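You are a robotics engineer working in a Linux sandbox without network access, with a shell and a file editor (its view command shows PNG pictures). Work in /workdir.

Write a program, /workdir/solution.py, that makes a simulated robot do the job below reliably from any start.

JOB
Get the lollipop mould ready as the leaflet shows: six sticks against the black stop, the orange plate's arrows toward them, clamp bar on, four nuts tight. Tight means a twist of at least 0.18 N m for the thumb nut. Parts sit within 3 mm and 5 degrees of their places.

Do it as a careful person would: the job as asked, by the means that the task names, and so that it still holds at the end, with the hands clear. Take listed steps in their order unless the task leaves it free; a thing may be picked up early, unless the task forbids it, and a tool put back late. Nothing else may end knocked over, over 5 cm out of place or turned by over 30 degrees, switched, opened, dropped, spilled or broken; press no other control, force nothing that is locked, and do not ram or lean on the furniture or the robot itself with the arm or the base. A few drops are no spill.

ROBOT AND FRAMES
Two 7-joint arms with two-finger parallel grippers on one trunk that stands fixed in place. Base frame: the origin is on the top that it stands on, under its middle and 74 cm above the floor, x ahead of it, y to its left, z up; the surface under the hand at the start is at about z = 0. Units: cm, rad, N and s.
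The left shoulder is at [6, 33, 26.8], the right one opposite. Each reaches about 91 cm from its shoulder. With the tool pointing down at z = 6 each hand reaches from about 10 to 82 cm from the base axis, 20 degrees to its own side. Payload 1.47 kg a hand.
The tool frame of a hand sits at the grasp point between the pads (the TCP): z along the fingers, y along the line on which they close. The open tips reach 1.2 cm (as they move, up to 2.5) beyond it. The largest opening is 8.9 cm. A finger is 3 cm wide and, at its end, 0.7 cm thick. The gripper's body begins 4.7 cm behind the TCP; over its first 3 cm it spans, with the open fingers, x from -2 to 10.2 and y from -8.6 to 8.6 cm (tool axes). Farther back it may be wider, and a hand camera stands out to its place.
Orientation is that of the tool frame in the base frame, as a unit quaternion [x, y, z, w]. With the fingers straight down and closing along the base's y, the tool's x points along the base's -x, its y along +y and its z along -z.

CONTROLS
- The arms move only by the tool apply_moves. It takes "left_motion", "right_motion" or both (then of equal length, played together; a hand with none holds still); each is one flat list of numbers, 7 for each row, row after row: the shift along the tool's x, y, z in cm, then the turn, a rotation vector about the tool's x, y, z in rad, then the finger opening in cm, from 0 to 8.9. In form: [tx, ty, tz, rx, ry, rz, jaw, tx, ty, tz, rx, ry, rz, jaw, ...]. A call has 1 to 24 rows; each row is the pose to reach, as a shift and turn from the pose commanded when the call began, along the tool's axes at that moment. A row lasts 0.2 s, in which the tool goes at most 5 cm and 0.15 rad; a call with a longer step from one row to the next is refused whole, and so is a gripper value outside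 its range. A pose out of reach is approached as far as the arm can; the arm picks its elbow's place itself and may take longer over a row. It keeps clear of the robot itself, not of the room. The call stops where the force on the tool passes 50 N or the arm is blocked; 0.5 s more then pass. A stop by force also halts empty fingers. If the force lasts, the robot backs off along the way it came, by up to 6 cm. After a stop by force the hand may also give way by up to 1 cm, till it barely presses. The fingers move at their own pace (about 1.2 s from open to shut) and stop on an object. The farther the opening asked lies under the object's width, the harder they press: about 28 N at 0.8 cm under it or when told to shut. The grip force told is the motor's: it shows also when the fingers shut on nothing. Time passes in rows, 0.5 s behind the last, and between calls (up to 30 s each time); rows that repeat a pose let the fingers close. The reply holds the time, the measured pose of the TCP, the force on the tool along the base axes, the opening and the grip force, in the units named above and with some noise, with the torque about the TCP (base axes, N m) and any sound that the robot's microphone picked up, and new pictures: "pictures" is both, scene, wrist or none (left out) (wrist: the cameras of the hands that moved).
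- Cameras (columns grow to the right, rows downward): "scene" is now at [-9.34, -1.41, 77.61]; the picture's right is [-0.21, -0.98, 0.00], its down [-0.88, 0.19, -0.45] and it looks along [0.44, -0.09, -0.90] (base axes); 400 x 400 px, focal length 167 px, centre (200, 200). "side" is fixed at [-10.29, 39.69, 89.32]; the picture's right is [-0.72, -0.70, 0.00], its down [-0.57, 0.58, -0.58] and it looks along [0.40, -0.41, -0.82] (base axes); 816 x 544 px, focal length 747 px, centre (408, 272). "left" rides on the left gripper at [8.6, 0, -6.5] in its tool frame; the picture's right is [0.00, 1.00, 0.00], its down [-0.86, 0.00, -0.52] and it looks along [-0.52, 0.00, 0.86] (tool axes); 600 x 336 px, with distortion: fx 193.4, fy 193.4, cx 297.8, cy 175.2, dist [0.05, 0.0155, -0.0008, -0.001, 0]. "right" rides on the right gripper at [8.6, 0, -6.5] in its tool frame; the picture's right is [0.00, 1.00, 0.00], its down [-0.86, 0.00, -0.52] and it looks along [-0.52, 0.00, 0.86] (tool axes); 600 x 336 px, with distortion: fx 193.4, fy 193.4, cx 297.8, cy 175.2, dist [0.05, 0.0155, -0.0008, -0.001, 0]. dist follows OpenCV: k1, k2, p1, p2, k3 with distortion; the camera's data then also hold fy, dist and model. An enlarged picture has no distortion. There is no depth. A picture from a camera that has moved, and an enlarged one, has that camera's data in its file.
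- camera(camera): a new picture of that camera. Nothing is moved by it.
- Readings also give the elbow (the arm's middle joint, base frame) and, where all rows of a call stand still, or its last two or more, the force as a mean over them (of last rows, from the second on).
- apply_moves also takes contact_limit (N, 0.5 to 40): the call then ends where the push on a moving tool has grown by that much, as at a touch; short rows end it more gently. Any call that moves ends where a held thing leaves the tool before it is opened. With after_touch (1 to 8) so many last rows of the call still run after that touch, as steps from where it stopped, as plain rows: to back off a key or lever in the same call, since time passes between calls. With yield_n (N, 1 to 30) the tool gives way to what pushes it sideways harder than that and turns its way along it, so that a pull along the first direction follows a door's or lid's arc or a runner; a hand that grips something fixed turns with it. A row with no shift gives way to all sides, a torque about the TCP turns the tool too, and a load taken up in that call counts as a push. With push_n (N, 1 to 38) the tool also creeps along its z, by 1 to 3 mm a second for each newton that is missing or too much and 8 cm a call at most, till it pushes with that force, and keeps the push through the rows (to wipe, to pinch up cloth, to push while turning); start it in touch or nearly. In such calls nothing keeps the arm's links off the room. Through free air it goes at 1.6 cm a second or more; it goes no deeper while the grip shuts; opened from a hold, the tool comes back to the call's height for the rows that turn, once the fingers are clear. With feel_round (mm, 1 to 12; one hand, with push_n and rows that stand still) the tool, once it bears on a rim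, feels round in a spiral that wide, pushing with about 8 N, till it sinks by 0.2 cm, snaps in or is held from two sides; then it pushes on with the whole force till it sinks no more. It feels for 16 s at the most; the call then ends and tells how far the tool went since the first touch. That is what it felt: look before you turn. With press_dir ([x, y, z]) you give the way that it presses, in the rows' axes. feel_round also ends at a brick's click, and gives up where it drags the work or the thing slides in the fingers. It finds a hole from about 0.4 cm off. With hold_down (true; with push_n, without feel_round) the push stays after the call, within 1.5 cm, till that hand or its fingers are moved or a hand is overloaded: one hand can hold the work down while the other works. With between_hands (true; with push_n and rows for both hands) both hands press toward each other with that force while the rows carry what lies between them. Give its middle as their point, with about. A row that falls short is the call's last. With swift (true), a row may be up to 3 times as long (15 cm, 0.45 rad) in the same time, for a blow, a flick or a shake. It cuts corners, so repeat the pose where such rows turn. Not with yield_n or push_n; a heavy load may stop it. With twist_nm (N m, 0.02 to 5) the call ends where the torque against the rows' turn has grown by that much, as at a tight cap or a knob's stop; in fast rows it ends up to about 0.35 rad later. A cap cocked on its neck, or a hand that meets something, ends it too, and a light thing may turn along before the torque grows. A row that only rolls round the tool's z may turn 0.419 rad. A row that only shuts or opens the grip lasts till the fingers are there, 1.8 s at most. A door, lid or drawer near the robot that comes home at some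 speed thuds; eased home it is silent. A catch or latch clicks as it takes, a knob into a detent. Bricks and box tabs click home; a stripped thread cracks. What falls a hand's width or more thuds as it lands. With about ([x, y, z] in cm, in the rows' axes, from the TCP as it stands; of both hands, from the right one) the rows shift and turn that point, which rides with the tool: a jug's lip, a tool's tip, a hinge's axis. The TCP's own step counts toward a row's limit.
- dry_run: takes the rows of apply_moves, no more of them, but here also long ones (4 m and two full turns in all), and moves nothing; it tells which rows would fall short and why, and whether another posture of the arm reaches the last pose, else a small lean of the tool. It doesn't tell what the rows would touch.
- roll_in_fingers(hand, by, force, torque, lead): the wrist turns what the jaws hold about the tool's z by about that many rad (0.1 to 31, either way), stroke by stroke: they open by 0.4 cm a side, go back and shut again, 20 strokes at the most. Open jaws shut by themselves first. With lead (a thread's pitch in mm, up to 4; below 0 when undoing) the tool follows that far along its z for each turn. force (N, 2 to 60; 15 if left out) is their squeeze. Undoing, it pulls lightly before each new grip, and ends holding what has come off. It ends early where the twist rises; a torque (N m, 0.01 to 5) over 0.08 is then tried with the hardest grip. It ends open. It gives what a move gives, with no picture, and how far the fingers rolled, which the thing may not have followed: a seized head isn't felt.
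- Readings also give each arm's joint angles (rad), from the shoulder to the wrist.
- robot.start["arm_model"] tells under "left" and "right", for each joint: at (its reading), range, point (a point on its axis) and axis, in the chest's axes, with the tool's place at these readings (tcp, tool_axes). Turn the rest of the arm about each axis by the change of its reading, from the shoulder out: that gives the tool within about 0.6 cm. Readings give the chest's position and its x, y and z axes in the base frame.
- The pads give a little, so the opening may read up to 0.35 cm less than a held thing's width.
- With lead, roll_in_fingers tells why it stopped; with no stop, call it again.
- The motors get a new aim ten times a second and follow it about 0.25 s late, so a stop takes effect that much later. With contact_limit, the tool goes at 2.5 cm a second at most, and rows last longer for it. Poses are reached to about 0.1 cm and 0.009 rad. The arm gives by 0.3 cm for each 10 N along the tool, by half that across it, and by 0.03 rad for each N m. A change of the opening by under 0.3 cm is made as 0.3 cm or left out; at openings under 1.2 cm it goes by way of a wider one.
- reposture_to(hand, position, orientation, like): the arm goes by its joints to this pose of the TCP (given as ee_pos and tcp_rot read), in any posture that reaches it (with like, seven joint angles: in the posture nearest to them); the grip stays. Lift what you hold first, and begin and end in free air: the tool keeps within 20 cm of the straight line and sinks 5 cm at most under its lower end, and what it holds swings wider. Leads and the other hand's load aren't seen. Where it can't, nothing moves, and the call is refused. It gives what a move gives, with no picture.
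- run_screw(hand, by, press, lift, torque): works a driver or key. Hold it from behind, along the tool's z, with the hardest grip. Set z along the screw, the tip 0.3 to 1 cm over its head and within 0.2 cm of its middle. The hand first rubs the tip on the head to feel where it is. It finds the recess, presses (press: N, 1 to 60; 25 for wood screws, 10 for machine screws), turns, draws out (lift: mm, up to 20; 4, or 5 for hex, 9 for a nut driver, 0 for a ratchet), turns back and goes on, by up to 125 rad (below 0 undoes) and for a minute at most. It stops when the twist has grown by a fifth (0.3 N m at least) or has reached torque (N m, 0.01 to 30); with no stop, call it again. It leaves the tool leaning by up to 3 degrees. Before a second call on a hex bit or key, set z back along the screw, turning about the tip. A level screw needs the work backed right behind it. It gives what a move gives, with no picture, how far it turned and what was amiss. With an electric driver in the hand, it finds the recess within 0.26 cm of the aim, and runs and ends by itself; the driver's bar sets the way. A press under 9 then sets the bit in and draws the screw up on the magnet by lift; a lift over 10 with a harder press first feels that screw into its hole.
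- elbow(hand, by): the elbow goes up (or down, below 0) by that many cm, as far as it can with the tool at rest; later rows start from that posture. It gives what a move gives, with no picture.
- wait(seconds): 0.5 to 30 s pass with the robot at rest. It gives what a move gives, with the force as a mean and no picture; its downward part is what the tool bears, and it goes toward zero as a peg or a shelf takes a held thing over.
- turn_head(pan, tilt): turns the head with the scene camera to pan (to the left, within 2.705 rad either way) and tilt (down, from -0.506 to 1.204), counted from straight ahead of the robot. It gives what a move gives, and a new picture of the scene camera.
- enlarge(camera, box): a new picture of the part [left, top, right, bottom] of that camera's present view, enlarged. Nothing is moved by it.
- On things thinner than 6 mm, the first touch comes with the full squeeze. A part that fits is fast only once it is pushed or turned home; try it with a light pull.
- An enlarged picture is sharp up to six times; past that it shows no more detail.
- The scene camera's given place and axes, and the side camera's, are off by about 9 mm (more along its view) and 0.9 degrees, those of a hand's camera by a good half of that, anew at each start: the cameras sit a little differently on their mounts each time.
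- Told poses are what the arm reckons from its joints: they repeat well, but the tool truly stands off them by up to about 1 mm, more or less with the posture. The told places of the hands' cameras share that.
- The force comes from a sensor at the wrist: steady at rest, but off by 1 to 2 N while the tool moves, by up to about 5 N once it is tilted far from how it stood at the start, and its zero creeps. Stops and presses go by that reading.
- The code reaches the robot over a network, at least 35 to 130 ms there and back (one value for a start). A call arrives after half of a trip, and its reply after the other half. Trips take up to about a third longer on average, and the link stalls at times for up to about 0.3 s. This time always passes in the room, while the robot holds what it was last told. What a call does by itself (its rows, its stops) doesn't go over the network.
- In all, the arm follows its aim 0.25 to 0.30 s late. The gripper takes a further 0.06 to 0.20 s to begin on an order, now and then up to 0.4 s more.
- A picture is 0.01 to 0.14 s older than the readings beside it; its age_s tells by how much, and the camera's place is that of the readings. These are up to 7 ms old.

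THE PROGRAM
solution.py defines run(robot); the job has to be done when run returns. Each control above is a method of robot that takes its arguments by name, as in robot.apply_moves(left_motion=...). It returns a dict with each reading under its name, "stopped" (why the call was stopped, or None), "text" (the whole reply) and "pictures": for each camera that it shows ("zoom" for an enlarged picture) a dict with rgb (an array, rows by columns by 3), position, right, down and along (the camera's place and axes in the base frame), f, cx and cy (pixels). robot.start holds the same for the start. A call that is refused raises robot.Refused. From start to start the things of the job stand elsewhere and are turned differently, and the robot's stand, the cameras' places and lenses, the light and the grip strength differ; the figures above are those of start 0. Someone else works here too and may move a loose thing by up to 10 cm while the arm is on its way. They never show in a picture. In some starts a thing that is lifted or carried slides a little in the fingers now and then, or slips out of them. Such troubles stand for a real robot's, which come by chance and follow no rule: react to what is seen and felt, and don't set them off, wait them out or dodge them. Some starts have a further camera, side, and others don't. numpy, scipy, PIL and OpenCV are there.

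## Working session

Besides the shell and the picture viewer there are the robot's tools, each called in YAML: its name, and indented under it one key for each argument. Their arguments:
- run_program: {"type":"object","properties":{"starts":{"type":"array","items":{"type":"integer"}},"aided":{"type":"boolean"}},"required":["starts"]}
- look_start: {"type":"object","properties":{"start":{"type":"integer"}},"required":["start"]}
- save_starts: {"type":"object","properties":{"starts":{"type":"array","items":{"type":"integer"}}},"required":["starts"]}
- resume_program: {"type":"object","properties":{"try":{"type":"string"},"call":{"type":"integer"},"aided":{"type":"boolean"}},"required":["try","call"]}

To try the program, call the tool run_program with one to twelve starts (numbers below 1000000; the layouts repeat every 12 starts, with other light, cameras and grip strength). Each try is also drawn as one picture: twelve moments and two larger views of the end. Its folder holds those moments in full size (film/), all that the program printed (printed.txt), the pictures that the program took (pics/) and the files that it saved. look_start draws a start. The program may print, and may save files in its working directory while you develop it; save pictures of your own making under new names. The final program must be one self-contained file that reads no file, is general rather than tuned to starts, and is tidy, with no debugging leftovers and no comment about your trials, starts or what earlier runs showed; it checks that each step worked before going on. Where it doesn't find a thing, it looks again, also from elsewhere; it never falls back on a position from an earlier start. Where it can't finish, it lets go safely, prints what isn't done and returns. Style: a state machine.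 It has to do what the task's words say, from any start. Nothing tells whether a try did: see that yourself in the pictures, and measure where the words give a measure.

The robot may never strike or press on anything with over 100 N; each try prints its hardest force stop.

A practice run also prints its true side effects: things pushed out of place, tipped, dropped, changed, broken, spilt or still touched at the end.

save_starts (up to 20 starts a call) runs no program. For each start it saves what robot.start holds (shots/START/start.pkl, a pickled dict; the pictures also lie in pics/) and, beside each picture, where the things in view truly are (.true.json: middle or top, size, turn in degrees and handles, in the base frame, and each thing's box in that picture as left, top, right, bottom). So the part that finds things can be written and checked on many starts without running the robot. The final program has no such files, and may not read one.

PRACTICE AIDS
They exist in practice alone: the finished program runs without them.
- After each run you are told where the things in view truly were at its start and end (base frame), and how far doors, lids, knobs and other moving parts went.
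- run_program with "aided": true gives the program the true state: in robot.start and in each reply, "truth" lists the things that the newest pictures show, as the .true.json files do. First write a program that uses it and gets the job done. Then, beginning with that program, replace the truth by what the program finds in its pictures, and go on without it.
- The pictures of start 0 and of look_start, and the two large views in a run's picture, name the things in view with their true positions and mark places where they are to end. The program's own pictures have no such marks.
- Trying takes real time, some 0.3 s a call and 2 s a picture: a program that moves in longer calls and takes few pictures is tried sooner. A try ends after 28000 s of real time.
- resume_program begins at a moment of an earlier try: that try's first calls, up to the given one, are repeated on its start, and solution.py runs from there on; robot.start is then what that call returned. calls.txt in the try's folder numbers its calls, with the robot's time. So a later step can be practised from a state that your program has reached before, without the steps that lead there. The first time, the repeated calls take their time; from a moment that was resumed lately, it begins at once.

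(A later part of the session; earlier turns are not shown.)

run_program:
  starts: [1,2,3,6,9,10]
  aided: true

```text
start 1: the program ran to its end; ended at 57 s after 53 calls; force stops 0; side effects: none; picture: runs/006_start1/film.png
truly, at the start (base frame, cm): lollipop mould base middle [18.7, -3.6, 2.0], turned -100.0 degrees; lollipop stick middle [34.6, 24.9, 1.9], turned -89.0 degrees; lollipop stick middle [34.7, 21.3, 1.9], turned -89.0 degrees; lollipop stick middle [34.7, 17.7, 1.9], turned -89.0 degrees; lollipop stick middle [34.8, 14.1, 1.9], turned -89.0 degrees; lollipop stick middle [34.8, 10.5, 1.9], turned -89.0 degrees; lollipop stick middle [34.9, 6.9, 1.9], turned -89.0 degrees; mould top plate middle [29.8, -41.0, 1.9], turned -108.0 degrees; clamp bar middle [22.2, -38.5, 1.8], turned -108.0 degrees; thumb nut middle [14.8, 25.9, 0.8], turned -57.0 degrees; thumb nut middle [29.8, 30.9, 0.8], turned -88.0 degrees; thumb nut middle [25.6, 24.6, 0.8], turned -109.0 degrees; thumb nut middle [23.6, 16.7, 0.8], turned -103.0 degrees; mould leaflet middle [60.7, -4.7, 13.3], turned -85.0 degrees; sprinkles tub middle [63.5, 47.0, 4.8], turned -90.0 degrees; cocoa butter tub middle [63.5, 28.5, 4.8], turned -90.0 degrees
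truly, at the end (base frame, cm): lollipop mould base middle [18.7, -3.6, 2.0], turned -100.0 degrees; lollipop stick middle [34.6, 24.9, 1.9], turned -89.0 degrees; lollipop stick middle [34.7, 21.3, 1.9], turned -89.0 degrees; lollipop stick middle [34.7, 17.7, 1.9], turned -89.0 degrees; lollipop stick middle [34.8, 14.1, 1.9], turned -89.0 degrees; lollipop stick middle [34.8, 10.5, 1.9], turned -89.0 degrees; lollipop stick middle [34.9, 6.9, 1.9], turned -89.0 degrees; mould top plate middle [29.8, -41.0, 1.9], turned -108.0 degrees; clamp bar middle [22.2, -38.5, 1.8], turned -108.0 degrees; thumb nut middle [14.8, 25.9, 0.8], turned -57.0 degrees; thumb nut middle [29.8, 30.9, 0.8], turned -88.0 degrees; thumb nut middle [25.6, 24.6, 0.8], turned -109.0 degrees; thumb nut middle [23.6, 16.7, 0.8], turned -103.0 degrees; plate rest middle [26.0, -39.7, 0.7], turned -108.0 degrees; milk powder tub middle [63.5, -57.0, 4.8], turned -90.0 degrees; sprinkles tub middle [63.5, 47.0, 4.8], turned -90.0 degrees
rr [ 7.62 12.84 12.84] [-0.7912  0.0905 -2.9199] None [0.3, -0.1, -0.1] 8.88 [-1.042, -1.154, 1.19, 2.0, 1.004, 2.042, 3.054]
SHORT , tilt: [-0.002, 1.101]
left [20.39  2.28 10.91] err [ 9.35  0.53 12.53] [-0.4967  0.056  -2.9823] None [0.2, 0.0, 0.1] 8.88 [-1.042, -1.154, 1.19, 2.0, 1.004, 2.042, 3.054]
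SHORT , tilt: [-0.002, 1.101]
left [30.  8. 24.] err [-0.26 -5.19 -0.56] [-0.2557  0.2686 -1.6104] None [0.2, -0.2, -0.1] 8.88 [-1.042, -1.154, 1.19, 2.0, 1.004, 2.042, 3.054]
SHORT , tilt: [-0.002, 1.101]
left [30. 58. 30.] err [ 0.09  0.01 -0.14] [-0.0018 -0.0008 -0.0033] None [0.0, 0.1, -0.3] 8.88 [-1.772, -0.654, 0.731, 2.244, 0.422, 1.431, 2.721]
right [ 36. -36.  28.] err [-0.04  0.02  0.03] [-0.0078 -0.0013  0.0016] None [-0.3, -1.1, 0.0] 8.88 [0.6, -0.314, -0.585, 2.124, -0.152, 1.686, -3.056]
right [35. -6. 28.] err [ 0.02 -0.08 -0.02] [ 0.     -0.0013  0.    ] None [0.0, -1.0, -0.1] 8.88 [0.84, -0.014, -0.229, 1.892, 0.222, 1.595, -2.562]
right [19.45 -3.56 14.64] err [0.1  0.03 0.03] [ 0.0026  0.0009 -0.0008] None [0.2, -0.5, -0.5] 8.88 [0.976, -0.326, 0.052, 2.613, 0.255, 0.942, -2.101]
right [19.52 -9.57 10.06] err [0.11 0.05 0.05] [ 0.0002  0.002  -0.0017] None [0.2, 0.1, -0.4] 8.88 [0.955, -0.487, 0.101, 2.899, 0.073, 0.73, -1.976]
right [18.73 -2.17 12.62] err [0.1  0.04 0.05] [-0.0035  0.0019 -0.002 ] None [0.7, -0.2, -0.1] 8.88 [0.843, -0.318, 0.34, 2.662, 0.148, 0.789, -1.105]
right [19.96  0.89 14.55] err [ 0.03 -0.02  0.06] [ 0.0007 -0.0011 -0.0035] None [0.5, -0.1, -0.1] 8.88 [0.731, -0.326, 0.445, 2.621, 0.239, 0.731, -0.403]
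right [20.72  3.05 11.77] err [ 0.04 -0.06  0.02] [0.     0.     0.0005] None [0.8, -0.4, -0.2] 8.88 [0.559, -0.117, 0.625, 2.494, 0.101, 0.747, 0.538]
right [21.19 -3.86 14.55] err [ 0.05 -0.04  0.01] [ 0.0032  0.0033 -0.0054] None [0.7, -0.1, 0.2] 8.88 [0.506, -0.475, 0.639, 2.679, 0.25, 0.84, 1.107]
right [22.12  1.98 10.6 ] err [-0.01 -0.02 -0.04] [-0.0017 -0.0027 -0.0021] None [0.7, -0.3, 0.1] 8.88 [0.445, -0.042, 0.611, 2.457, 0.291, 0.808, 1.016]
right [20.39 -9.72 10.91] err [-0.01 -0.05  0.01] [0.0042 0.0016 0.0007] None [0.6, -0.5, 0.1] 8.88 [0.527, -0.572, 0.545, 2.871, 0.401, 0.813, 0.888]
right [30. -8. 24.] err [-0.02  0.01  0.03] [-0.0028 -0.     -0.0008] None [0.4, -0.1, 0.1] 8.88 [0.709, -0.428, 0.087, 2.417, 0.038, 1.154, -0.798]
right [ 30. -58.  30.] err [0.04 0.1  0.11] [-0.0034 -0.0029 -0.0011] None [0.5, -0.2, 0.2] 8.88 [0.572, -0.969, -0.892, 2.206, -0.7, 1.648, -2.449]
87.34434604644775

start 2: the program ran to its end; ended at 57 s after 53 calls; force stops 0; side effects: none; picture: runs/006_start2/film.png
truly, at the start (base frame, cm): lollipop mould base middle [20.2, -4.6, 2.0], turned -99.0 degrees; lollipop stick middle [33.5, 34.6, 1.9], turned -66.0 degrees; lollipop stick middle [35.0, 31.3, 1.9], turned -66.0 degrees; lollipop stick middle [36.4, 27.9, 1.9], turned -66.0 degrees; lollipop stick middle [37.8, 24.6, 1.9], turned -66.0 degrees; lollipop stick middle [39.3, 21.3, 1.9], turned -66.0 degrees; lollipop stick middle [40.7, 18.0, 1.9], turned -66.0 degrees; mould top plate middle [26.8, -40.6, 1.9], turned -96.0 degrees; clamp bar middle [18.8, -39.8, 1.8], turned -96.0 degrees; thumb nut middle [22.5, 35.5, 0.8], turned -94.0 degrees; thumb nut middle [25.0, 26.0, 0.8], turned -106.0 degrees; thumb nut middle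 [15.7, 15.8, 0.8], turned -50.0 degrees; thumb nut middle [26.0, 17.5, 0.8], turned -89.0 degrees; mould leaflet middle [60.3, -3.2, 13.3], turned -95.0 degrees; stick rest middle [37.1, 26.2, 1.1], turned -66.0 degrees; cocoa butter tub middle [63.5, 28.5, 4.8], turned -90.0 degrees
truly, at the end (base frame, cm): lollipop mould base middle [20.2, -4.6, 2.0], turned -99.0 degrees; lollipop stick middle [33.5, 34.6, 1.9], turned -66.0 degrees; lollipop stick middle [35.0, 31.3, 1.9], turned -66.0 degrees; lollipop stick middle [36.4, 27.9, 1.9], turned -66.0 degrees; lollipop stick middle [37.8, 24.6, 1.9], turned -66.0 degrees; lollipop stick middle [39.3, 21.3, 1.9], turned -66.0 degrees; lollipop stick middle [40.7, 18.0, 1.9], turned -66.0 degrees; mould top plate middle [26.8, -40.6, 1.9], turned -96.0 degrees; clamp bar middle [18.8, -39.8, 1.8], turned -96.0 degrees; thumb nut middle [22.5, 35.5, 0.8], turned -94.0 degrees; thumb nut middle [25.0, 26.0, 0.8], turned -106.0 degrees; thumb nut middle [15.7, 15.8, 0.8], turned -50.0 degrees; thumb nut middle [26.0, 17.5, 0.8], turned -89.0 degrees; plate rest middle [22.8, -40.2, 0.7], turned -96.0 degrees; milk powder tub middle [63.5, -57.0, 4.8], turned -90.0 degrees; sprinkles tub middle [63.5, 47.0, 4.8], turned -90.0 degrees
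 12.77] [-0.8009  0.0837 -2.9309] None [0.0, 0.2, -0.1] 8.88 [-1.065, -1.157, 1.201, 1.976, 1.018, 2.053, 3.065]
SHORT , tilt: [0.0, 1.098]
left [21.89  1.29 10.91] err [ 8.24  1.02 12.46] [-0.5051  0.0524 -2.9944] None [0.2, 0.1, -0.2] 8.88 [-1.065, -1.157, 1.201, 1.976, 1.018, 2.053, 3.065]
SHORT , tilt: [0.0, 1.098]
left [30.  8. 24.] err [ 0.13 -5.68 -0.63] [-0.2587  0.2716 -1.606 ] None [0.0, 0.2, 0.0] 8.88 [-1.065, -1.157, 1.201, 1.976, 1.018, 2.053, 3.065]
SHORT , tilt: [0.0, 1.098]
left [30. 58. 30.] err [ 0.05 -0.03 -0.18] [-0.0029 -0.0034 -0.0033] None [-0.1, -0.2, -0.4] 8.88 [-1.756, -0.649, 0.721, 2.25, 0.417, 1.424, 2.728]
right [ 36. -36.  28.] err [ 0.07  0.03 -0.05] [-0.0028  0.0007 -0.0035] None [0.1, 0.3, 0.0] 8.88 [0.597, -0.307, -0.588, 2.122, -0.145, 1.682, -3.058]
right [35. -6. 28.] err [0.03 0.06 0.04] [-0.0035  0.0007  0.0028] None [0.1, 0.1, 0.0] 8.88 [0.841, -0.007, -0.23, 1.883, 0.222, 1.6, -2.562]
right [20.95 -4.56 14.64] err [ 0.06 -0.03  0.04] [0.0004 0.0009 0.0001] None [-0.1, 0.3, -0.1] 8.88 [1.009, -0.328, -0.031, 2.613, 0.211, 0.953, -2.136]
right [ 21.02 -10.57  10.06] err [ 0.11 -0.03  0.05] [ 0.0041  0.0017 -0.0011] None [-0.2, 0.1, -0.2] 8.88 [0.935, -0.494, 0.044, 2.904, 0.037, 0.728, -2.037]
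right [20.2  -3.19 12.62] err [ 0.01 -0.    0.04] [-0.0027 -0.0009 -0.0015] None [0.0, 0.3, -0.3] 8.88 [0.841, -0.328, 0.293, 2.676, 0.129, 0.787, -1.155]
right [21.44 -0.1  14.55] err [ 0.   -0.02  0.05] [ 0.0021 -0.0009  0.0003] None [0.0, 0.3, 0.1] 8.88 [0.731, -0.33, 0.391, 2.632, 0.232, 0.733, -0.469]
right [22.21  2.07 11.77] err [-0.01 -0.03  0.01] [-0.0038 -0.0012 -0.0024] None [-0.2, 0.5, -0.2] 8.88 [0.56, -0.124, 0.579, 2.503, 0.094, 0.747, 0.483]
right [22.7  -4.84 14.55] err [ 0.03 -0.09 -0.02] [ 0.0014 -0.0024  0.0033] None [-0.1, 0.4, 0.0] 8.88 [0.497, -0.476, 0.595, 2.693, 0.227, 0.827, 1.044]
right [23.62  1.02 10.6 ] err [ 0.04 -0.06 -0.12] [-0.0015 -0.0029  0.0027] None [-0.2, 0.3, 0.0] 8.88 [0.443, -0.037, 0.565, 2.456, 0.276, 0.819, 0.962]
right [ 21.89 -10.71  10.91] err [ 0.03 -0.01 -0.02] [ 0.0002  0.002  -0.0007] None [0.1, 0.4, -0.1] 8.88 [0.499, -0.553, 0.501, 2.868, 0.36, 0.805, 0.834]
right [30. -8. 24.] err [ 0.11 -0.05 -0.01] [ 0.0014 -0.0042  0.0006] None [0.2, 0.2, -0.1] 8.88 [0.709, -0.431, 0.084, 2.423, 0.037, 1.145, -0.803]
right [ 30. -58.  30.] err [ 0.05 -0.05 -0.04] [-0.0008 -0.0018  0.0026] None [0.1, 0.5, -0.1] 8.88 [0.571, -0.967, -0.897, 2.208, -0.702, 1.642, -2.456]
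88.18021702766418

start 3: the program ran to its end; ended at 45 s after 53 calls; force stops 0; side effects: pressed on the robot itself with the arm or base; picture: runs/006_start3/film.png
truly, at the start (base frame, cm): lollipop mould base middle [14.6, -11.2, 2.0], turned -92.0 degrees; lollipop stick middle [33.9, 24.5, 1.9], turned -98.0 degrees; lollipop stick middle [33.4, 21.0, 1.9], turned -98.0 degrees; lollipop stick middle [32.8, 17.4, 1.9], turned -98.0 degrees; lollipop stick middle [32.3, 13.8, 1.9], turned -98.0 degrees; lollipop stick middle [31.8, 10.3, 1.9], turned -98.0 degrees; lollipop stick middle [31.3, 6.7, 1.9], turned -98.0 degrees; mould top plate middle [31.3, -45.2, 1.9], turned -82.0 degrees; clamp bar middle [23.3, -46.3, 1.8], turned -82.0 degrees; thumb nut middle [22.8, 28.1, 0.8], turned -113.0 degrees; thumb nut middle [6.0, 11.8, 0.8], turned -51.0 degrees; thumb nut middle [14.7, 9.2, 0.8], turned -101.0 degrees; thumb nut middle [21.6, 9.3, 0.8], turned -98.0 degrees; mould leaflet middle [50.2, -9.6, 13.3], turned -90.0 degrees; sprinkles tub middle [58.5, 42.0, 4.8], turned -90.0 degrees; cocoa butter tub middle [58.5, 23.5, 4.8], turned -90.0 degrees
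truly, at the end (base frame, cm): lollipop mould base middle [14.6, -11.2, 2.0], turned -92.0 degrees; lollipop stick middle [33.9, 24.5, 1.9], turned -98.0 degrees; lollipop stick middle [33.4, 21.0, 1.9], turned -98.0 degrees; lollipop stick middle [32.8, 17.4, 1.9], turned -98.0 degrees; lollipop stick middle [32.3, 13.8, 1.9], turned -98.0 degrees; lollipop stick middle [31.8, 10.3, 1.9], turned -98.0 degrees; lollipop stick middle [31.3, 6.7, 1.9], turned -98.0 degrees; mould top plate middle [31.3, -45.2, 1.9], turned -82.0 degrees; clamp bar middle [23.3, -46.3, 1.8], turned -82.0 degrees; thumb nut middle [22.8, 28.1, 0.8], turned -113.0 degrees; thumb nut middle [6.0, 11.8, 0.8], turned -51.0 degrees; thumb nut middle [14.7, 9.2, 0.8], turned -101.0 degrees; thumb nut middle [21.6, 9.3, 0.8], turned -98.0 degrees; stick rest middle [32.6, 15.6, 1.1], turned -98.0 degrees; mould leaflet middle [50.2, -9.6, 13.3], turned -90.0 degrees; plate rest middle [27.3, -45.7, 0.7], turned -82.0 degrees
.574, -2.576]
SHORT , tilt: [0.002, 1.101]
right [16.52 -4.41 11.77] err [15.02 -1.96 13.77] [0.4056 0.0308 1.6848] stopped in row 7 (left hand): the arm was blocked (hand on the other arm); the commanded pose is now the measured one [0.6, 0.0, 0.6] 8.87 [1.756, -0.567, -0.979, 2.274, -0.11, 1.237, -1.51]
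SHORT , tilt: [0.002, 1.101]
hardest press of base, trunk or arm so far: 181 N
stops so far: 1
stopped in row 7 (left hand): the arm was blocked (hand on the other arm); the commanded pose is now the measured one
right [ 17.12 -11.05  14.55] err [12.78  4.27 10.3 ] [ 0.2758 -0.087   2.0646] stopped in row 5 (left hand): the arm was blocked (upper arm on the robot's body); the commanded pose is now the measured one [-0.2, 0.4, -0.6] 8.87 [1.55, -0.618, -0.785, 2.426, -0.103, 1.114, -1.147]
SHORT , tilt: [0.002, 1.101]
hardest press of base, trunk or arm so far: 181 N
stops so far: 2
stopped in row 5 (left hand): the arm was blocked (upper arm on the robot's body); the commanded pose is now the measured one
right [18.05 -5.28 10.6 ] err [11.95 -1.45 14.41] [ 0.5752 -0.2818  2.0095] stopped in row 1 (left hand): the arm was blocked (hand on the other arm); the commanded pose is now the measured one [0.2, 0.6, 0.0] 8.87 [1.552, -0.616, -0.785, 2.421, -0.101, 1.115, -1.147]
SHORT , tilt: [0.002, 1.101]
hardest press of base, trunk or arm so far: 181 N
stops so far: 3
stopped in row 1 (left hand): the arm was blocked (hand on the other arm); the commanded pose is now the measured one
right [ 16.3  -11.02  10.91] err [12.25  3.98 12.96] [ 0.3123 -0.1581  1.722 ] stopped in row 4 (left hand): the arm was blocked (hand on the other arm); the commanded pose is now the measured one [-0.6, -0.3, -0.4] 8.87 [1.389, -0.651, -0.62, 2.545, -0.096, 1.016, -0.81]
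SHORT , tilt: [0.002, 1.101]
hardest press of base, trunk or arm so far: 181 N
stops so far: 4
stopped in row 4 (left hand): the arm was blocked (hand on the other arm); the commanded pose is now the measured one
right [30. -8. 24.] err [-0.34  0.19  0.53] [0.1146 0.0099 0.0445] None [-6.1, -7.9, 8.3] 8.87 [1.328, -0.565, -0.487, 2.471, -0.195, 1.108, -0.637]
SHORT , tilt: [0.002, 1.101]
hardest press of base, trunk or arm so far: 181 N
stops so far: 4
right [ 30. -58.  30.] err [-0.71  0.52  2.05] [-0.0471  0.0069 -0.0171] None [-0.3, 0.1, -0.2] 8.87 [0.993, -1.379, -0.784, 2.133, -0.967, 2.098, -2.11]
SHORT , tilt: [0.002, 1.101]
hardest press of base, trunk or arm so far: 181 N
stops so far: 4
78.5036563873291

start 6: the program ran to its end; ended at 64 s after 53 calls; force stops 0; side effects: none; picture: runs/006_start6/film.png
truly, at the start (base frame, cm): lollipop mould base middle [26.2, -8.7, 2.0], turned -85.0 degrees; lollipop stick middle [33.5, 28.1, 1.9], turned -90.0 degrees; lollipop stick middle [33.5, 24.5, 1.9], turned -90.0 degrees; lollipop stick middle [33.5, 20.9, 1.9], turned -90.0 degrees; lollipop stick middle [33.5, 17.3, 1.9], turned -90.0 degrees; lollipop stick middle [33.5, 13.7, 1.9], turned -90.0 degrees; lollipop stick middle [33.5, 10.1, 1.9], turned -90.0 degrees; mould top plate middle [27.4, -41.4, 1.9], turned -85.0 degrees; clamp bar middle [19.5, -42.1, 1.8], turned -85.0 degrees; thumb nut middle [13.0, 24.0, 0.8], turned -103.0 degrees; thumb nut middle [14.6, 17.3, 0.8], turned -93.0 degrees; thumb nut middle [14.6, 11.6, 0.8], turned -82.0 degrees; thumb nut middle [25.2, 12.9, 0.8], turned -116.0 degrees; mould leaflet middle [55.1, -9.4, 13.3], turned -74.0 degrees; stick rest middle [33.5, 19.0, 1.1],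 turned -90.0 degrees; cocoa butter tub middle [63.5, 23.5, 4.8], turned -90.0 degrees
truly, at the end (base frame, cm): lollipop mould base middle [26.2, -8.7, 2.0], turned -85.0 degrees; lollipop stick middle [33.5, 28.1, 1.9], turned -90.0 degrees; lollipop stick middle [33.5, 24.5, 1.9], turned -90.0 degrees; lollipop stick middle [33.5, 20.9, 1.9], turned -90.0 degrees; lollipop stick middle [33.5, 17.3, 1.9], turned -90.0 degrees; lollipop stick middle [33.5, 13.7, 1.9], turned -90.0 degrees; lollipop stick middle [33.5, 10.1, 1.9], turned -90.0 degrees; mould top plate middle [27.4, -41.4, 1.9], turned -85.0 degrees; clamp bar middle [19.5, -42.1, 1.8], turned -85.0 degrees; thumb nut middle [13.0, 24.0, 0.8], turned -103.0 degrees; thumb nut middle [14.6, 17.3, 0.8], turned -93.0 degrees; thumb nut middle [14.6, 11.6, 0.8], turned -82.0 degrees; thumb nut middle [25.2, 12.9, 0.8], turned -116.0 degrees; plate rest middle [23.4, -41.7, 0.7], turned -85.0 degrees; milk powder tub middle [63.5, -62.0, 4.8], turned -90.0 degrees; blue plug middle [25.6, 88.5, 0.6], turned -90.0 degrees
71, 2.117, -0.984, 1.227, 1.862]
left [ 29.64 -14.49  10.6 ] err [-0.22  1.6   1.02] [ 0.0061 -0.0775  0.0026] None [0.0, 0.2, -0.2] 8.88 [3.061, -1.197, -1.587, 1.88, -1.1, 1.412, 1.848]
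SHORT , tilt: [0.0, 1.098]
left [27.89 -2.64 10.91] err [0.05 0.07 0.08] [-0.0017 -0.0061 -0.0036] None [0.0, 0.1, -0.1] 8.88 [2.7, -1.141, -1.456, 2.299, -1.178, 1.372, 1.923]
left [30.  8. 24.] err [0.09 0.03 0.05] [-0.0057 -0.0028 -0.002 ] None [0.0, 0.2, -0.1] 8.88 [2.457, -1.415, -0.97, 2.307, -1.033, 1.881, 0.185]
left [30. 58. 30.] err [ 0.12 -0.03  0.06] [ 0.0016 -0.0037  0.0037] None [0.3, -0.1, -0.2] 8.88 [1.48, -1.812, -0.534, 2.08, -1.194, 2.576, -1.85]
right [ 36. -36.  28.] err [-0.08 -0.16 -0.01] [-0.0008 -0.0013 -0.0039] None [0.0, 0.2, 0.1] 8.88 [0.592, -0.314, -0.586, 2.126, -0.148, 1.682, -3.063]
right [35. -6. 28.] err [-0.02  0.01  0.03] [-0.0024 -0.0013 -0.0016] None [-0.1, 0.0, 0.2] 8.88 [0.838, -0.01, -0.225, 1.885, 0.222, 1.6, -2.559]
right [26.94 -8.72 14.64] err [ 0.06 -0.01 -0.02] [-0.0011 -0.0015  0.0013] None [-0.1, 0.0, -0.1] 8.88 [0.942, -0.276, -0.161, 2.552, 0.099, 1.016, -2.499]
right [ 27.02 -11.02  10.06] err [-0.02  0.03  0.07] [-0.0021  0.0019  0.0008] None [0.2, 0.2, 0.2] 8.88 [0.897, -0.349, -0.094, 2.793, -0.051, 0.7, -2.382]
right [25.89 -7.57 12.62] err [0.03 0.05 0.04] [-0.0033 -0.0031 -0.0004] None [0.0, 0.1, -0.2] 8.88 [0.813, -0.344, 0.098, 2.702, 0.044, 0.784, -1.553]
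right [27.07 -4.19 14.55] err [-0.02  0.02 -0.01] [ 0.0019  0.0014 -0.0016] None [0.0, 0.1, -0.1] 8.88 [0.723, -0.316, 0.187, 2.63, 0.187, 0.757, -0.887]
right [28.02 -1.81 11.77] err [0.06 0.03 0.05] [-0.0018 -0.0008 -0.0017] None [-0.1, 0.0, 0.0] 8.88 [0.586, -0.124, 0.37, 2.515, 0.063, 0.747, 0.082]
right [28.71 -8.57 14.55] err [0.02 0.02 0.03] [ 0.0019 -0.002  -0.0047] None [0.0, 0.2, -0.3] 8.88 [0.475, -0.435, 0.393, 2.709, 0.134, 0.766, 0.663]
right [29.64 -2.48 10.6 ] err [ 0.05 -0.03 -0.03] [-0.0033  0.0024 -0.0001] None [0.1, 0.0, 0.0] 8.88 [0.454, 0.023, 0.391, 2.377, 0.164, 0.901, 0.648]
right [ 27.89 -10.94  10.91] err [-0.01 -0.   -0.02] [-0.0001  0.002  -0.0008] None [-0.1, 0.1, -0.3] 8.88 [0.452, -0.363, 0.358, 2.759, 0.188, 0.735, 0.559]
right [30. -8. 24.] err [0.02 0.04 0.02] [0.    0.    0.002] None [0.1, 0.4, -0.2] 8.88 [0.698, -0.428, 0.094, 2.419, 0.044, 1.15, -0.806]
right [ 30. -58.  30.] err [-0.03 -0.04 -0.04] [ 0.0081 -0.0013 -0.0011] None [0.0, 0.1, -0.4] 8.88 [0.569, -0.963, -0.901, 2.203, -0.693, 1.644, -2.457]
97.37323784828186

start 9: the program ran to its end; ended at 61 s after 53 calls; force stops 0; side effects: none; picture: runs/006_start9/film.png
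truly, at the start (base frame, cm): lollipop mould base middle [23.3, -8.5, 2.0], turned -82.0 degrees; lollipop stick middle [38.3, 22.6, 1.9], turned -62.0 degrees; lollipop stick middle [40.0, 19.4, 1.9], turned -62.0 degrees; lollipop stick middle [41.7, 16.3, 1.9], turned -62.0 degrees; lollipop stick middle [43.4, 13.1, 1.9], turned -62.0 degrees; lollipop stick middle [45.0, 9.9, 1.9], turned -62.0 degrees; lollipop stick middle [46.7, 6.7, 1.9], turned -62.0 degrees; mould top plate middle [28.1, -45.3, 1.9], turned -67.0 degrees; clamp bar middle [20.7, -48.5, 1.8], turned -67.0 degrees; thumb nut middle [20.9, 28.6, 0.8], turned -85.0 degrees; thumb nut middle [24.5, 18.0, 0.8], turned -94.0 degrees; thumb nut middle [17.5, 16.0, 0.8], turned -62.0 degrees; thumb nut middle [24.8, 10.4, 0.8], turned -84.0 degrees; mould leaflet middle [65.5, -8.5, 13.3], turned -96.0 degrees; stick rest middle [42.5, 14.6, 1.1], turned -62.0 degrees
truly, at the end (base frame, cm): lollipop mould base middle [23.3, -8.5, 2.0], turned -82.0 degrees; lollipop stick middle [38.3, 22.6, 1.9], turned -62.0 degrees; lollipop stick middle [40.0, 19.4, 1.9], turned -62.0 degrees; lollipop stick middle [41.7, 16.3, 1.9], turned -62.0 degrees; lollipop stick middle [43.4, 13.1, 1.9], turned -62.0 degrees; lollipop stick middle [45.0, 9.9, 1.9], turned -62.0 degrees; lollipop stick middle [46.7, 6.7, 1.9], turned -62.0 degrees; mould top plate middle [28.1, -45.3, 1.9], turned -67.0 degrees; clamp bar middle [20.7, -48.5, 1.8], turned -67.0 degrees; thumb nut middle [20.9, 28.6, 0.8], turned -85.0 degrees; thumb nut middle [24.5, 18.0, 0.8], turned -94.0 degrees; thumb nut middle [17.5, 16.0, 0.8], turned -62.0 degrees; thumb nut middle [24.8, 10.4, 0.8], turned -84.0 degrees; plate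 rest middle [24.4, -46.9, 0.7], turned -67.0 degrees; blue plug middle [30.7, 88.5, 0.6], turned -90.0 degrees
.88 [1.501, 0.051, -0.342, 2.244, -0.112, 0.826, 1.375]
left [ 26.73 -14.16  10.6 ] err [ 0.02 -0.02  0.  ] [ 0.0021 -0.0031  0.0006] None [0.4, 0.3, 0.7] 8.88 [1.398, 0.368, -0.337, 1.944, 0.374, 0.955, 0.981]
left [24.99 -2.4  10.91] err [-0.02  0.06  0.02] [-0.004  -0.0003  0.    ] None [0.0, -0.1, 0.1] 8.88 [1.468, -0.044, -0.391, 2.463, -0.024, 0.716, 1.234]
left [30.  8. 24.] err [0.01 0.09 0.  ] [-0.0014 -0.0014 -0.002 ] None [-0.3, 0.1, -0.1] 8.88 [1.546, -0.55, -0.637, 2.41, -0.339, 1.206, -0.464]
left [30. 58. 30.] err [-0.04  0.09 -0.06] [-0.0066 -0.005  -0.0007] None [0.1, 0.2, -0.1] 8.88 [1.096, -1.532, -0.787, 2.129, -1.044, 2.182, -2.07]
right [ 36. -36.  28.] err [-0.02  0.06  0.03] [-0.0016 -0.0013  0.0024] None [0.0, 0.4, 0.3] 8.88 [0.806, -0.368, -0.754, 2.122, -0.201, 1.698, -2.991]
right [35. -6. 28.] err [-0.01 -0.01  0.01] [ 0.     -0.0032  0.    ] None [0.0, 0.2, 0.0] 8.88 [1.031, -0.016, -0.419, 1.89, 0.22, 1.593, -2.559]
right [24.05 -8.54 14.64] err [0.07 0.03 0.02] [-0.0005  0.0027 -0.0029] None [0.0, 0.2, 0.1] 8.88 [1.148, -0.347, -0.297, 2.606, 0.044, 1.021, -2.426]
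right [ 24.12 -11.03  10.06] err [0.04 0.04 0.02] [ 0.0001 -0.002  -0.0016] None [0.1, 0.2, 0.0] 8.88 [1.073, -0.435, -0.215, 2.855, -0.138, 0.716, -2.297]
right [22.93 -7.44 12.62] err [0.07 0.01 0.04] [-0.0006 -0.0019 -0.0015] None [0.0, 0.1, -0.1] 8.88 [0.986, -0.407, -0.002, 2.752, -0.003, 0.796, -1.492]
right [24.09 -4.   14.55] err [0.03 0.05 0.04] [0.0008 0.     0.0014] None [-0.1, -0.1, 0.1] 8.88 [0.883, -0.37, 0.099, 2.679, 0.148, 0.763, -0.84]
right [25.07 -1.56 11.77] err [ 0.04 -0.01  0.01] [ 0.0009 -0.0018  0.0013] None [-0.1, 0.2, 0.1] 8.88 [0.73, -0.173, 0.297, 2.567, 0.073, 0.738, 0.086]
right [25.8  -8.29 14.55] err [ 0.01  0.06 -0.02] [ 0.001   0.0018 -0.0028] None [-0.2, 0.4, 0.0] 8.88 [0.634, -0.489, 0.312, 2.758, 0.11, 0.784, 0.703]
right [26.73 -2.15 10.6 ] err [0.07 0.07 0.05] [-0.      0.0009 -0.0003] None [0.1, 0.1, -0.1] 8.88 [0.62, -0.026, 0.29, 2.431, 0.188, 0.89, 0.637]
right [ 24.99 -10.9   10.91] err [ 0.08 -0.03  0.02] [ 0.0043 -0.0037  0.003 ] None [-0.3, 0.2, 0.4] 8.88 [0.611, -0.44, 0.271, 2.826, 0.169, 0.744, 0.59]
right [30. -8. 24.] err [-0.02  0.03  0.02] [ 0.0042 -0.0042 -0.0008] None [0.1, 0.3, 0.0] 8.88 [0.819, -0.431, -0.01, 2.424, -0.005, 1.145, -0.761]
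right [ 30. -58.  30.] err [-0.07  0.03  0.01] [ 0.0018 -0.0008  0.0052] None [0.3, 0.0, 0.2] 8.88 [0.656, -1.058, -0.904, 2.196, -0.764, 1.721, -2.389]
87.59694290161133

start 10: the program ran to its end; ended at 47 s after 53 calls; force stops 1, the hardest at 75 N; side effects: pressed on the robot itself with the arm or base; picture: runs/006_start10/film.png
truly, at the start (base frame, cm): lollipop mould base middle [20.1, 14.7, 2.0], turned -96.0 degrees; lollipop stick middle [35.8, 55.6, 1.9], turned -94.0 degrees; lollipop stick middle [35.5, 52.0, 1.9], turned -94.0 degrees; lollipop stick middle [35.3, 48.4, 1.9], turned -94.0 degrees; lollipop stick middle [35.0, 44.9, 1.9], turned -94.0 degrees; lollipop stick middle [34.7, 41.3, 1.9], turned -94.0 degrees; lollipop stick middle [34.5, 37.7, 1.9], turned -94.0 degrees; mould top plate middle [22.0, -18.9, 1.9], turned -91.0 degrees; clamp bar middle [14.0, -18.9, 1.8], turned -91.0 degrees; thumb nut middle [19.0, 48.4, 0.8], turned -73.0 degrees; thumb nut middle [16.7, 35.5, 0.8], turned -68.0 degrees; thumb nut middle [18.9, 42.1, 0.8], turned -109.0 degrees; thumb nut middle [31.7, 25.3, 0.8], turned -88.0 degrees; mould leaflet middle [52.8, 18.1, 13.3], turned -92.0 degrees; icing sugar tub middle [63.5, -18.5, 4.8], turned -90.0 degrees; stick rest middle [35.1, 46.6, 1.1], turned -94.0 degrees
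truly, at the end (base frame, cm): lollipop mould base middle [20.1, 14.7, 2.0], turned -96.0 degrees; lollipop stick middle [35.8, 55.6, 1.9], turned -94.0 degrees; lollipop stick middle [35.5, 52.0, 1.9], turned -94.0 degrees; lollipop stick middle [35.3, 48.4, 1.9], turned -94.0 degrees; lollipop stick middle [35.0, 44.9, 1.9], turned -94.0 degrees; lollipop stick middle [34.7, 41.3, 1.9], turned -94.0 degrees; lollipop stick middle [34.5, 37.7, 1.9], turned -94.0 degrees; mould top plate middle [22.0, -18.9, 1.9], turned -91.0 degrees; clamp bar middle [14.0, -18.9, 1.8], turned -91.0 degrees; thumb nut middle [19.0, 48.4, 0.8], turned -73.0 degrees; thumb nut middle [16.7, 35.5, 0.8], turned -68.0 degrees; thumb nut middle [18.9, 42.1, 0.8], turned -109.0 degrees; thumb nut middle [31.7, 25.3, 0.8], turned -88.0 degrees; mould leaflet middle [52.8, 18.1, 13.3], turned -92.0 degrees; plate rest middle [18.0, -18.9, 0.7], turned -91.0 degrees; stick rest middle [35.1, 46.6, 1.1], turned -94.0 degrees
2.7, 1.0, 12.0] 8.88 [1.1, 0.101, 0.063, 2.285, 0.072, 0.745, -1.838]
SHORT , tilt: [0.002, 1.098]
stops so far: 1, the hardest at 75 N
right [20.03 16.06 12.62] err [ 1.93 -6.21 -2.  ] [0.0287 0.022  0.4938] None [29.2, -14.6, 6.7] 8.88 [1.134, 0.131, 0.068, 2.267, 0.038, 0.735, -1.557]
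SHORT , tilt: [0.002, 1.098]
stops so far: 1, the hardest at 75 N
right [21.26 19.21 14.55] err [ 0.72 -9.34 -3.93] [-0.057  -0.0421  1.263 ] None [29.6, -14.4, 6.8] 8.88 [1.134, 0.131, 0.068, 2.265, 0.038, 0.737, -1.559]
SHORT , tilt: [0.002, 1.098]
stops so far: 1, the hardest at 75 N
right [22.08 21.42 11.77] err [ -0.1  -11.55  -1.15] [ 0.042  -0.004   2.0936] None [29.4, -14.4, 6.7] 8.88 [1.134, 0.131, 0.068, 2.265, 0.038, 0.737, -1.557]
SHORT , tilt: [0.002, 1.098]
stops so far: 1, the hardest at 75 N
right [22.61 14.54 14.55] err [-1.73 -4.06 -3.73] [-0.1306  0.0266  2.6192] None [14.7, -9.5, 5.5] 8.88 [2.159, 0.216, -0.932, 2.257, 0.253, 0.754, -1.463]
SHORT , tilt: [0.002, 1.098]
stops so far: 1, the hardest at 75 N
right [23.54 20.45 10.6 ] err [-2.64 -9.97  0.22] [ 0.2499 -0.1149  2.6124] None [14.7, -9.6, 5.4] 8.88 [2.159, 0.216, -0.932, 2.257, 0.251, 0.756, -1.463]
SHORT , tilt: [0.002, 1.098]
stops so far: 1, the hardest at 75 N
right [21.79  8.63 10.91] err [ 8.07 -4.85  3.84] [-0.5587 -0.4043  1.7429] stopped in row 13 (right hand): the arm was blocked (hand on the other arm); the commanded pose is now the measured one [-16.5, -22.5, -8.2] 8.88 [2.901, 0.527, -1.712, 2.522, -0.103, 0.501, -0.394]
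SHORT , tilt: [0.002, 1.098]
hardest press of base, trunk or arm so far: 432 N
stops so far: 2, the hardest at 75 N
stopped in row 13 (right hand): the arm was blocked (hand on the other arm); the commanded pose is now the measured one
right [30. -8. 24.] err [-0.1  11.79 -9.21] [-0.0616 -0.6025  0.1315] None [-0.7, 0.7, -2.8] 8.88 [2.906, 0.527, -1.717, 2.527, -0.105, 0.494, -0.398]
SHORT , tilt: [0.002, 1.098]
hardest press of base, trunk or arm so far: 432 N
stops so far: 2, the hardest at 75 N
right [ 30. -58.  30.] err [ -0.1   60.99 -15.06] [ 0.1706 -0.5873 -0.6049] stopped in row 2 (right hand): the arm was blocked; the commanded pose is now the measured one [-0.8, 0.2, -2.3] 8.88 [2.957, 0.529, -1.772, 2.555, -0.103, 0.489, -0.421]
SHORT , tilt: [0.002, 1.098]
hardest press of base, trunk or arm so far: 432 N
stops so far: 3, the hardest at 75 N
stopped in row 2 (right hand): the arm was blocked; the commanded pose is now the measured one
86.03136730194092
```

```bash
cd /workdir; ls runs; grep -h -A3 SHORT runs/*/printed.txt | cut -c1-250 | head -40; tail -qn1 runs/0{06,07,08,09,10,11}*/printed.txt
```

```text
002_start0
003_start0
004_start0
005_start0
006_start1
006_start10
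006_start2
006_start3
006_start6
006_start9
SHORT , tilt: [-0.002, 1.101]
left [19.52  2.43 10.06] err [10.22  0.37 13.38] [0.0369 0.3297 0.1167] None [0.2, -0.2, 0.0] 8.88 [-1.042, -1.154, 1.19, 2.0, 1.004, 2.042, 3.054]
SHORT , tilt: [-0.002, 1.101]
left [18.3  -4.61 12.62] err [11.44  7.42 10.82] [-0.0962  0.3241 -0.6759] None [0.2, -0.2, 0.0] 8.88 [-1.042, -1.154, 1.19, 2.0, 1.004, 2.042, 3.054]
SHORT , tilt: [-0.002, 1.101]
left [19.44 -8.09 14.55] err [10.3  10.9   8.89] [-0.1599  0.1962 -1.4451] None [0.1, -0.2, 0.1] 8.88 [-1.042, -1.154, 1.19, 2.0, 1.004, 2.042, 3.054]
SHORT , tilt: [-0.002, 1.101]
left [ 20.44 -10.56  11.77] err [ 9.3  13.37 11.67] [-0.3691  0.1904 -2.2569] None [0.3, 0.0, -0.1] 8.88 [-1.042, -1.154, 1.19, 2.0, 1.004, 2.042, 3.054]
SHORT , tilt: [-0.002, 1.101]
left [21.19 -3.87 14.55] err [8.55 6.68 8.89] [-0.348   0.0356 -3.0026] None [0.2, 0.0, 0.0] 8.88 [-1.042, -1.154, 1.19, 2.0, 1.004, 2.042, 3.054]
SHORT , tilt: [-0.002, 1.101]
left [ 22.12 -10.03  10.6 ] err [ 7.62 12.84 12.84] [-0.7912  0.0905 -2.9199] None [0.3, -0.1, -0.1] 8.88 [-1.042, -1.154, 1.19, 2.0, 1.004, 2.042, 3.054]
SHORT , tilt: [-0.002, 1.101]
left [20.39  2.28 10.91] err [ 9.35  0.53 12.53] [-0.4967  0.056  -2.9823] None [0.2, 0.0, 0.1] 8.88 [-1.042, -1.154, 1.19, 2.0, 1.004, 2.042, 3.054]
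SHORT , tilt: [-0.002, 1.101]
left [30.  8. 24.] err [-0.26 -5.19 -0.56] [-0.2557  0.2686 -1.6104] None [0.2, -0.2, -0.1] 8.88 [-1.042, -1.154, 1.19, 2.0, 1.004, 2.042, 3.054]
SHORT , tilt: [-0.002, 1.101]
left [30. 58. 30.] err [ 0.09  0.01 -0.14] [-0.0018 -0.0008 -0.0033] None [0.0, 0.1, -0.3] 8.88 [-1.772, -0.654, 0.731, 2.244, 0.422, 1.431, 2.721]
right [ 36. -36.  28.] err [-0.04  0.02  0.03] [-0.0078 -0.0013  0.0016] None [-0.3, -1.1, 0.0] 8.88 [0.6, -0.314, -0.585, 2.124, -0.152, 1.686, -3.056]
right [35. -6. 28.] err [ 0.02 -0.08 -0.02] [ 0.     -0.0013  0.    ] None [0.0, -1.0, -0.1] 8.88 [0.84, -0.014, -0.229, 1.892, 0.222, 1.595, -2.562]
--
SHORT , tilt: [0.002, 1.098]
left [20.94  9.49 14.55] err [ 0.05  1.51 -3.94] [ 0.0692 -0.076  -1.4521] None [0.1, -0.3, 0.1] 8.88 [-0.517, -2.016, 1.178, 2.752, 1.386, 2.133, 3.063]
SHORT , tilt: [0.002, 1.098]
left [21.9   7.79 11.77] err [-0.91  3.22 -1.16] [-0.0069  0.0031 -2.2813] None [0.2, 0.0, 0.1] 8.88 [-0.517, -2.016, 1.18, 2.752, 1.386, 2.133, 3.065]
SHORT , tilt: [0.002, 1.098]
left [22.61 10.84 14.55] err [-1.52  0.26 -3.84] [ 0.1326 -0.0052 -3.0085] None [0.1, 0.0, -0.1] 8.88 [-0.538, -2.019, 1.171, 2.747, 1.382, 2.147, 3.058]
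SHORT , tilt: [0.002, 1.098]
left [23.54  8.44 10.6 ] err [-2.32  2.66  0.1 ] [-0.3212  0.012  -2.9848] None [0.3, -0.1, 0.3] 8.88 [-0.543, -2.016, 1.173, 2.745, 1.382, 2.145, 3.065]
SHORT , tilt: [0.002, 1.098]
left [21.79 10.93 10.91] err [-0.58  0.27 -0.11] [-1.8000e-02  1.0000e-03 -3.0032e+00] None [0.3, 0.1, 0.0] 8.88 [-0.545, -2.016, 1.168, 2.747, 1.377, 2.145, 3.061]
SHORT , tilt: [0.002, 1.098]
left [30.  8. 24.] err [ -8.58   3.18 -13.01] [-0.0156  0.0156 -1.52  ] None [0.0, -0.1, 0.1] 8.88 [-0.572, -2.019, 1.155, 2.737, 1.374, 2.162, 3.061]
SHORT , tilt: [0.002, 1.098]
left [30. 58. 30.] err [ -6.61 -35.91 -14.61] [-0.0127  0.0144 -0.5796] None [0.1, -0.3, -0.1] 8.88 [-0.689, -1.709, 0.929, 2.857, 0.979, 1.894, 2.909]
SHORT , tilt: [0.002, 1.098]
right [ 36. -36.  28.] err [ 0.05 -0.09  0.02] [ 0.002   0.0026 -0.0004] None [0.7, -0.3, 1.5] 8.88 [0.604, -0.311, -0.597, 2.121, -0.147, 1.686, -3.063]
right [35. -6. 28.] err [ 0.05 -0.01 -0.01] [0.     0.0007 0.    ] None [0.2, -0.3, 2.0] 8.88 [0.846, -0.009, -0.237, 1.885, 0.223, 1.599, -2.564]
right [20.84 14.73 14.64] err [ 4.2  -4.48  2.47] [ 0.0659  0.034  -0.0588] stopped in row 8 (right hand): the force on the tool passed its limit at 75 N (the readings are from after the stop) (hand on the other arm); the commanded pose is now the me
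SHORT , tilt: [0.002, 1.098]
87.34434604644775
86.03136730194092
88.18021702766418
78.5036563873291
97.37323784828186
87.59694290161133tail: cannot open 'runs/007*/printed.txt' for reading: No such file or directory
tail: cannot open 'runs/008*/printed.txt' for reading: No such file or directory
tail: cannot open 'runs/009*/printed.txt' for reading: No such file or directory
tail: cannot open 'runs/010*/printed.txt' for reading: No such file or directory
tail: cannot open 'runs/011*/printed.txt' for reading: No such file or directory
```

```bash
cd /workdir && python3 - <<'E'
import pickle
for s in range(12):
    d=pickle.load(open(f'shots/{s}/start.pkl','rb'))
    print(s,'L',d['left_joint angles'],d['left_elbow'],'R',d['right_joint angles'],d['right_elbow'])
E
for s in 3 9; do echo == $s; grep -E "^left \[" runs/006_start$s/printed.txt | sed -E 's/err.*\] ([0-9.]+) \[/ [/' | cut -c1-150; done; grep -E "^right \[" runs/006_start3/printed.txt | head -7| cut -c1-290
```

```text
0 L [1.339, -0.696, -0.747, 2.122, -0.45, 1.569, -2.421] [5.81, 49.21, 51.7] R [0.473, -0.044, 0.072, 2.012, 0.003, 1.173, -2.597] [9.32, -30.91, 56.29]
1 L [-0.574, -0.461, 0.318, 2.344, 0.148, 1.243, 2.808] [-0.3, 26.99, 55.29] R [0.108, 0.279, 0.473, 1.621, -0.131, 1.274, -2.538] [18.2, -29.3, 53.68]
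2 L [-0.829, -0.766, 0.449, 2.272, 0.307, 1.583, 2.648] [-3.71, 18.99, 51.2] R [0.572, 0.197, 0.162, 1.452, -0.031, 1.494, -2.407] [14.6, -26.42, 54.5]
3 L [-0.867, -0.489, 0.609, 2.147, 0.274, 1.412, 2.782] [1.91, 23.49, 54.7] R [0.473, -0.021, 0.094, 1.951, 0.003, 1.21, -2.576] [9.91, -30.51, 56.2]
4 L [0.658, -0.389, -0.283, 2.194, -0.105, 1.319, -2.719] [1.82, 38.09, 55.8] R [1.04, -0.417, -0.374, 2.068, -0.148, 1.466, -2.428] [3.9, -40.3, 55.61]
5 L [-0.93, -0.735, 0.387, 2.513, 0.265, 1.332, 2.442] [-2.03, 18.99, 51.81] R [0.738, 0.321, 0.068, 1.581, -0.023, 1.241, -2.33] [16.3, -23.2, 53.01]
6 L [1.333, -0.939, -0.819, 2.168, -0.635, 1.695, -2.461] [4.71, 54.78, 47.01] R [0.642, -0.127, 0.08, 1.908, 0.01, 1.361, -2.423] [6.89, -31.78, 56.51]
7 L [-0.548, -0.396, 0.248, 2.239, 0.098, 1.286, 2.793] [1.01, 28.5, 55.8] R [0.459, 0.077, 0.192, 1.761, -0.017, 1.304, -2.489] [12.21, -28.8, 55.63]
8 L [-0.902, -0.361, 0.372, 2.194, 0.134, 1.288, 2.552] [3.91, 27.3, 55.89] R [0.756, 0.049, 0.086, 1.759, -0.005, 1.335, -2.299] [10.49, -28.09, 55.82]
9 L [0.681, -0.688, -0.384, 2.239, -0.241, 1.555, -2.759] [-4.3, 43.89, 52.48] R [0.862, -0.293, -0.199, 2.005, -0.058, 1.424, -2.461] [4.5, -36.39, 56.3]
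10 L [-0.916, -0.548, 0.319, 2.171, 0.164, 1.497, 2.489] [0.59, 23.29, 54.39] R [0.377, 0.281, 0.328, 1.607, -0.094, 1.269, -2.419] [17.39, -26.72, 53.58]
11 L [1.372, -0.499, -1.04, 2.189, -0.45, 1.253, -2.602] [8.1, 45.39, 53.79] R [1.454, -0.332, -0.874, 2.047, -0.262, 1.321, -2.468] [9.19, -39.81, 55.59]
== 3
left [42.47 36.52 33.  ]  [-0.867, -0.487, 0.602, 2.117, 0.271, 1.44, 2.784]
left [30. 58. 30.]  [-1.201, -0.482, 0.312, 2.265, 0.15, 1.337, 2.988]
left [36. 36. 28.]  [-0.897, -0.354, 0.71, 2.126, 0.124, 1.679, 2.868]
left [35.  6. 28.]  [-1.274, -0.977, 1.248, 1.796, 0.883, 2.1, 3.061]
left [ 15.34 -11.19  14.64]  [-1.141, -1.262, 1.134, 1.923, 1.086, 2.194, 3.065]
left [15.42 -5.19 10.06]  [-1.141, -1.262, 1.134, 1.925, 1.086, 2.194, 3.065]
left [ 14.35 -12.4   12.62]  [-1.141, -1.262, 1.134, 1.925, 1.086, 2.194, 3.065]
left [ 15.55 -15.72  14.55]  [-1.141, -1.262, 1.134, 1.925, 1.086, 2.194, 3.065]
left [ 16.47 -18.05  11.77]  [-1.326, -1.62, 0.922, 1.911, 1.314, 2.532, 3.06]
left [ 17.12 -11.26  14.55]  [-1.326, -1.616, 0.922, 1.909, 1.316, 2.534, 3.061]
left [ 18.05 -17.29  10.6 ]  [-1.326, -1.616, 0.922, 1.909, 1.316, 2.534, 3.061]
left [16.3  -5.23 10.91]  [-1.326, -1.616, 0.922, 1.909, 1.316, 2.534, 3.061]
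left [30.  8. 24.]  [-1.326, -1.616, 0.922, 1.909, 1.316, 2.534, 3.061]
left [30. 58. 30.]  [-1.326, -1.616, 0.922, 1.909, 1.316, 2.534, 3.061]
== 9
left [35.3  29.92 33.  ]  [0.677, -0.698, -0.394, 2.295, -0.25, 1.51, -2.758]
left [30. 58. 30.]  [0.29, -0.737, -0.799, 2.238, -0.504, 1.477, -2.656]
left [36. 36. 28.]  [0.757, -0.349, -0.723, 2.119, -0.183, 1.695, -3.011]
left [35.  6. 28.]  [0.988, -0.01, -0.377, 1.887, 0.222, 1.597, -2.557]
left [24.05 -8.54 14.64]  [1.192, 0.093, -0.112, 2.171, 0.239, 0.958, -2.068]
left [24.12 -2.53 10.06]  [1.199, -0.024, -0.099, 2.477, -0.003, 0.689, -1.901]
left [23.28 -9.9  12.62]  [1.236, 0.112, -0.047, 2.222, 0.003, 0.812, -1.018]
left [ 24.51 -13.    14.55]  [1.377, 0.126, -0.201, 2.169, 0.073, 0.752, -0.304]
left [ 25.3  -15.19  11.77]  [1.422, 0.3, -0.248, 2.002, 0.098, 0.85, 0.52]
left [25.8  -8.29 14.55]  [1.501, 0.051, -0.342, 2.244, -0.112, 0.826, 1.375]
left [ 26.73 -14.16  10.6 ]  [1.398, 0.368, -0.337, 1.944, 0.374, 0.955, 0.981]
left [24.99 -2.4  10.91]  [1.468, -0.044, -0.391, 2.463, -0.024, 0.716, 1.234]
left [30.  8. 24.]  [1.546, -0.55, -0.637, 2.41, -0.339, 1.206, -0.464]
left [30. 58. 30.]  [1.096, -1.532, -0.787, 2.129, -1.044, 2.182, -2.07]
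right [45.62 -7.67 33.  ] err [-0.04  0.04 -0.03] [0. 0. 0.] None [-0.3, -0.2, -0.4] 8.87 [0.469, -0.031, 0.098, 1.785, 0.003, 1.388, -2.574]
right [ 30. -58.  30.] err [0.11 0.09 0.1 ] [-0.0011  0.0026 -0.0011] None [0.0, -0.2, -0.1] 8.87 [-0.044, -0.565, -0.59, 2.251, -0.311, 1.386, -2.84]
right [ 36. -36.  28.] err [-0.02 -0.03  0.06] [-0.002  -0.0013  0.0004] None [-0.2, 0.0, -0.5] 8.87 [0.593, -0.312, -0.583, 2.122, -0.147, 1.684, -3.063]
right [35. -6. 28.] err [ 0.22 -1.04 -0.03] [ 0.0153  0.0007 -0.0153] None [-0.4, -15.8, -0.8] 8.69 [0.826, -0.035, -0.243, 1.915, 0.227, 1.588, -2.578]
right [ 15.34 -10.99  14.64] err [19.72  3.92 13.22] [0.0296 0.1982 0.014 ] None [1.9, -14.5, 0.9] 8.76 [0.824, -0.045, -0.241, 1.932, 0.232, 1.574, -2.576]
right [ 15.42 -10.99  10.06] err [19.64  3.92 17.79] [0.0351 0.3981 0.0163] None [2.2, -14.5, 0.8] 8.76 [0.824, -0.047, -0.243, 1.934, 0.232, 1.574, -2.576]
right [14.44 -9.72 12.62] err [20.61  2.65 15.23] [0.1927 0.3629 0.8054] None [1.9, -14.5, 0.9] 8.76 [0.824, -0.047, -0.243, 1.934, 0.232, 1.574, -2.576]
```

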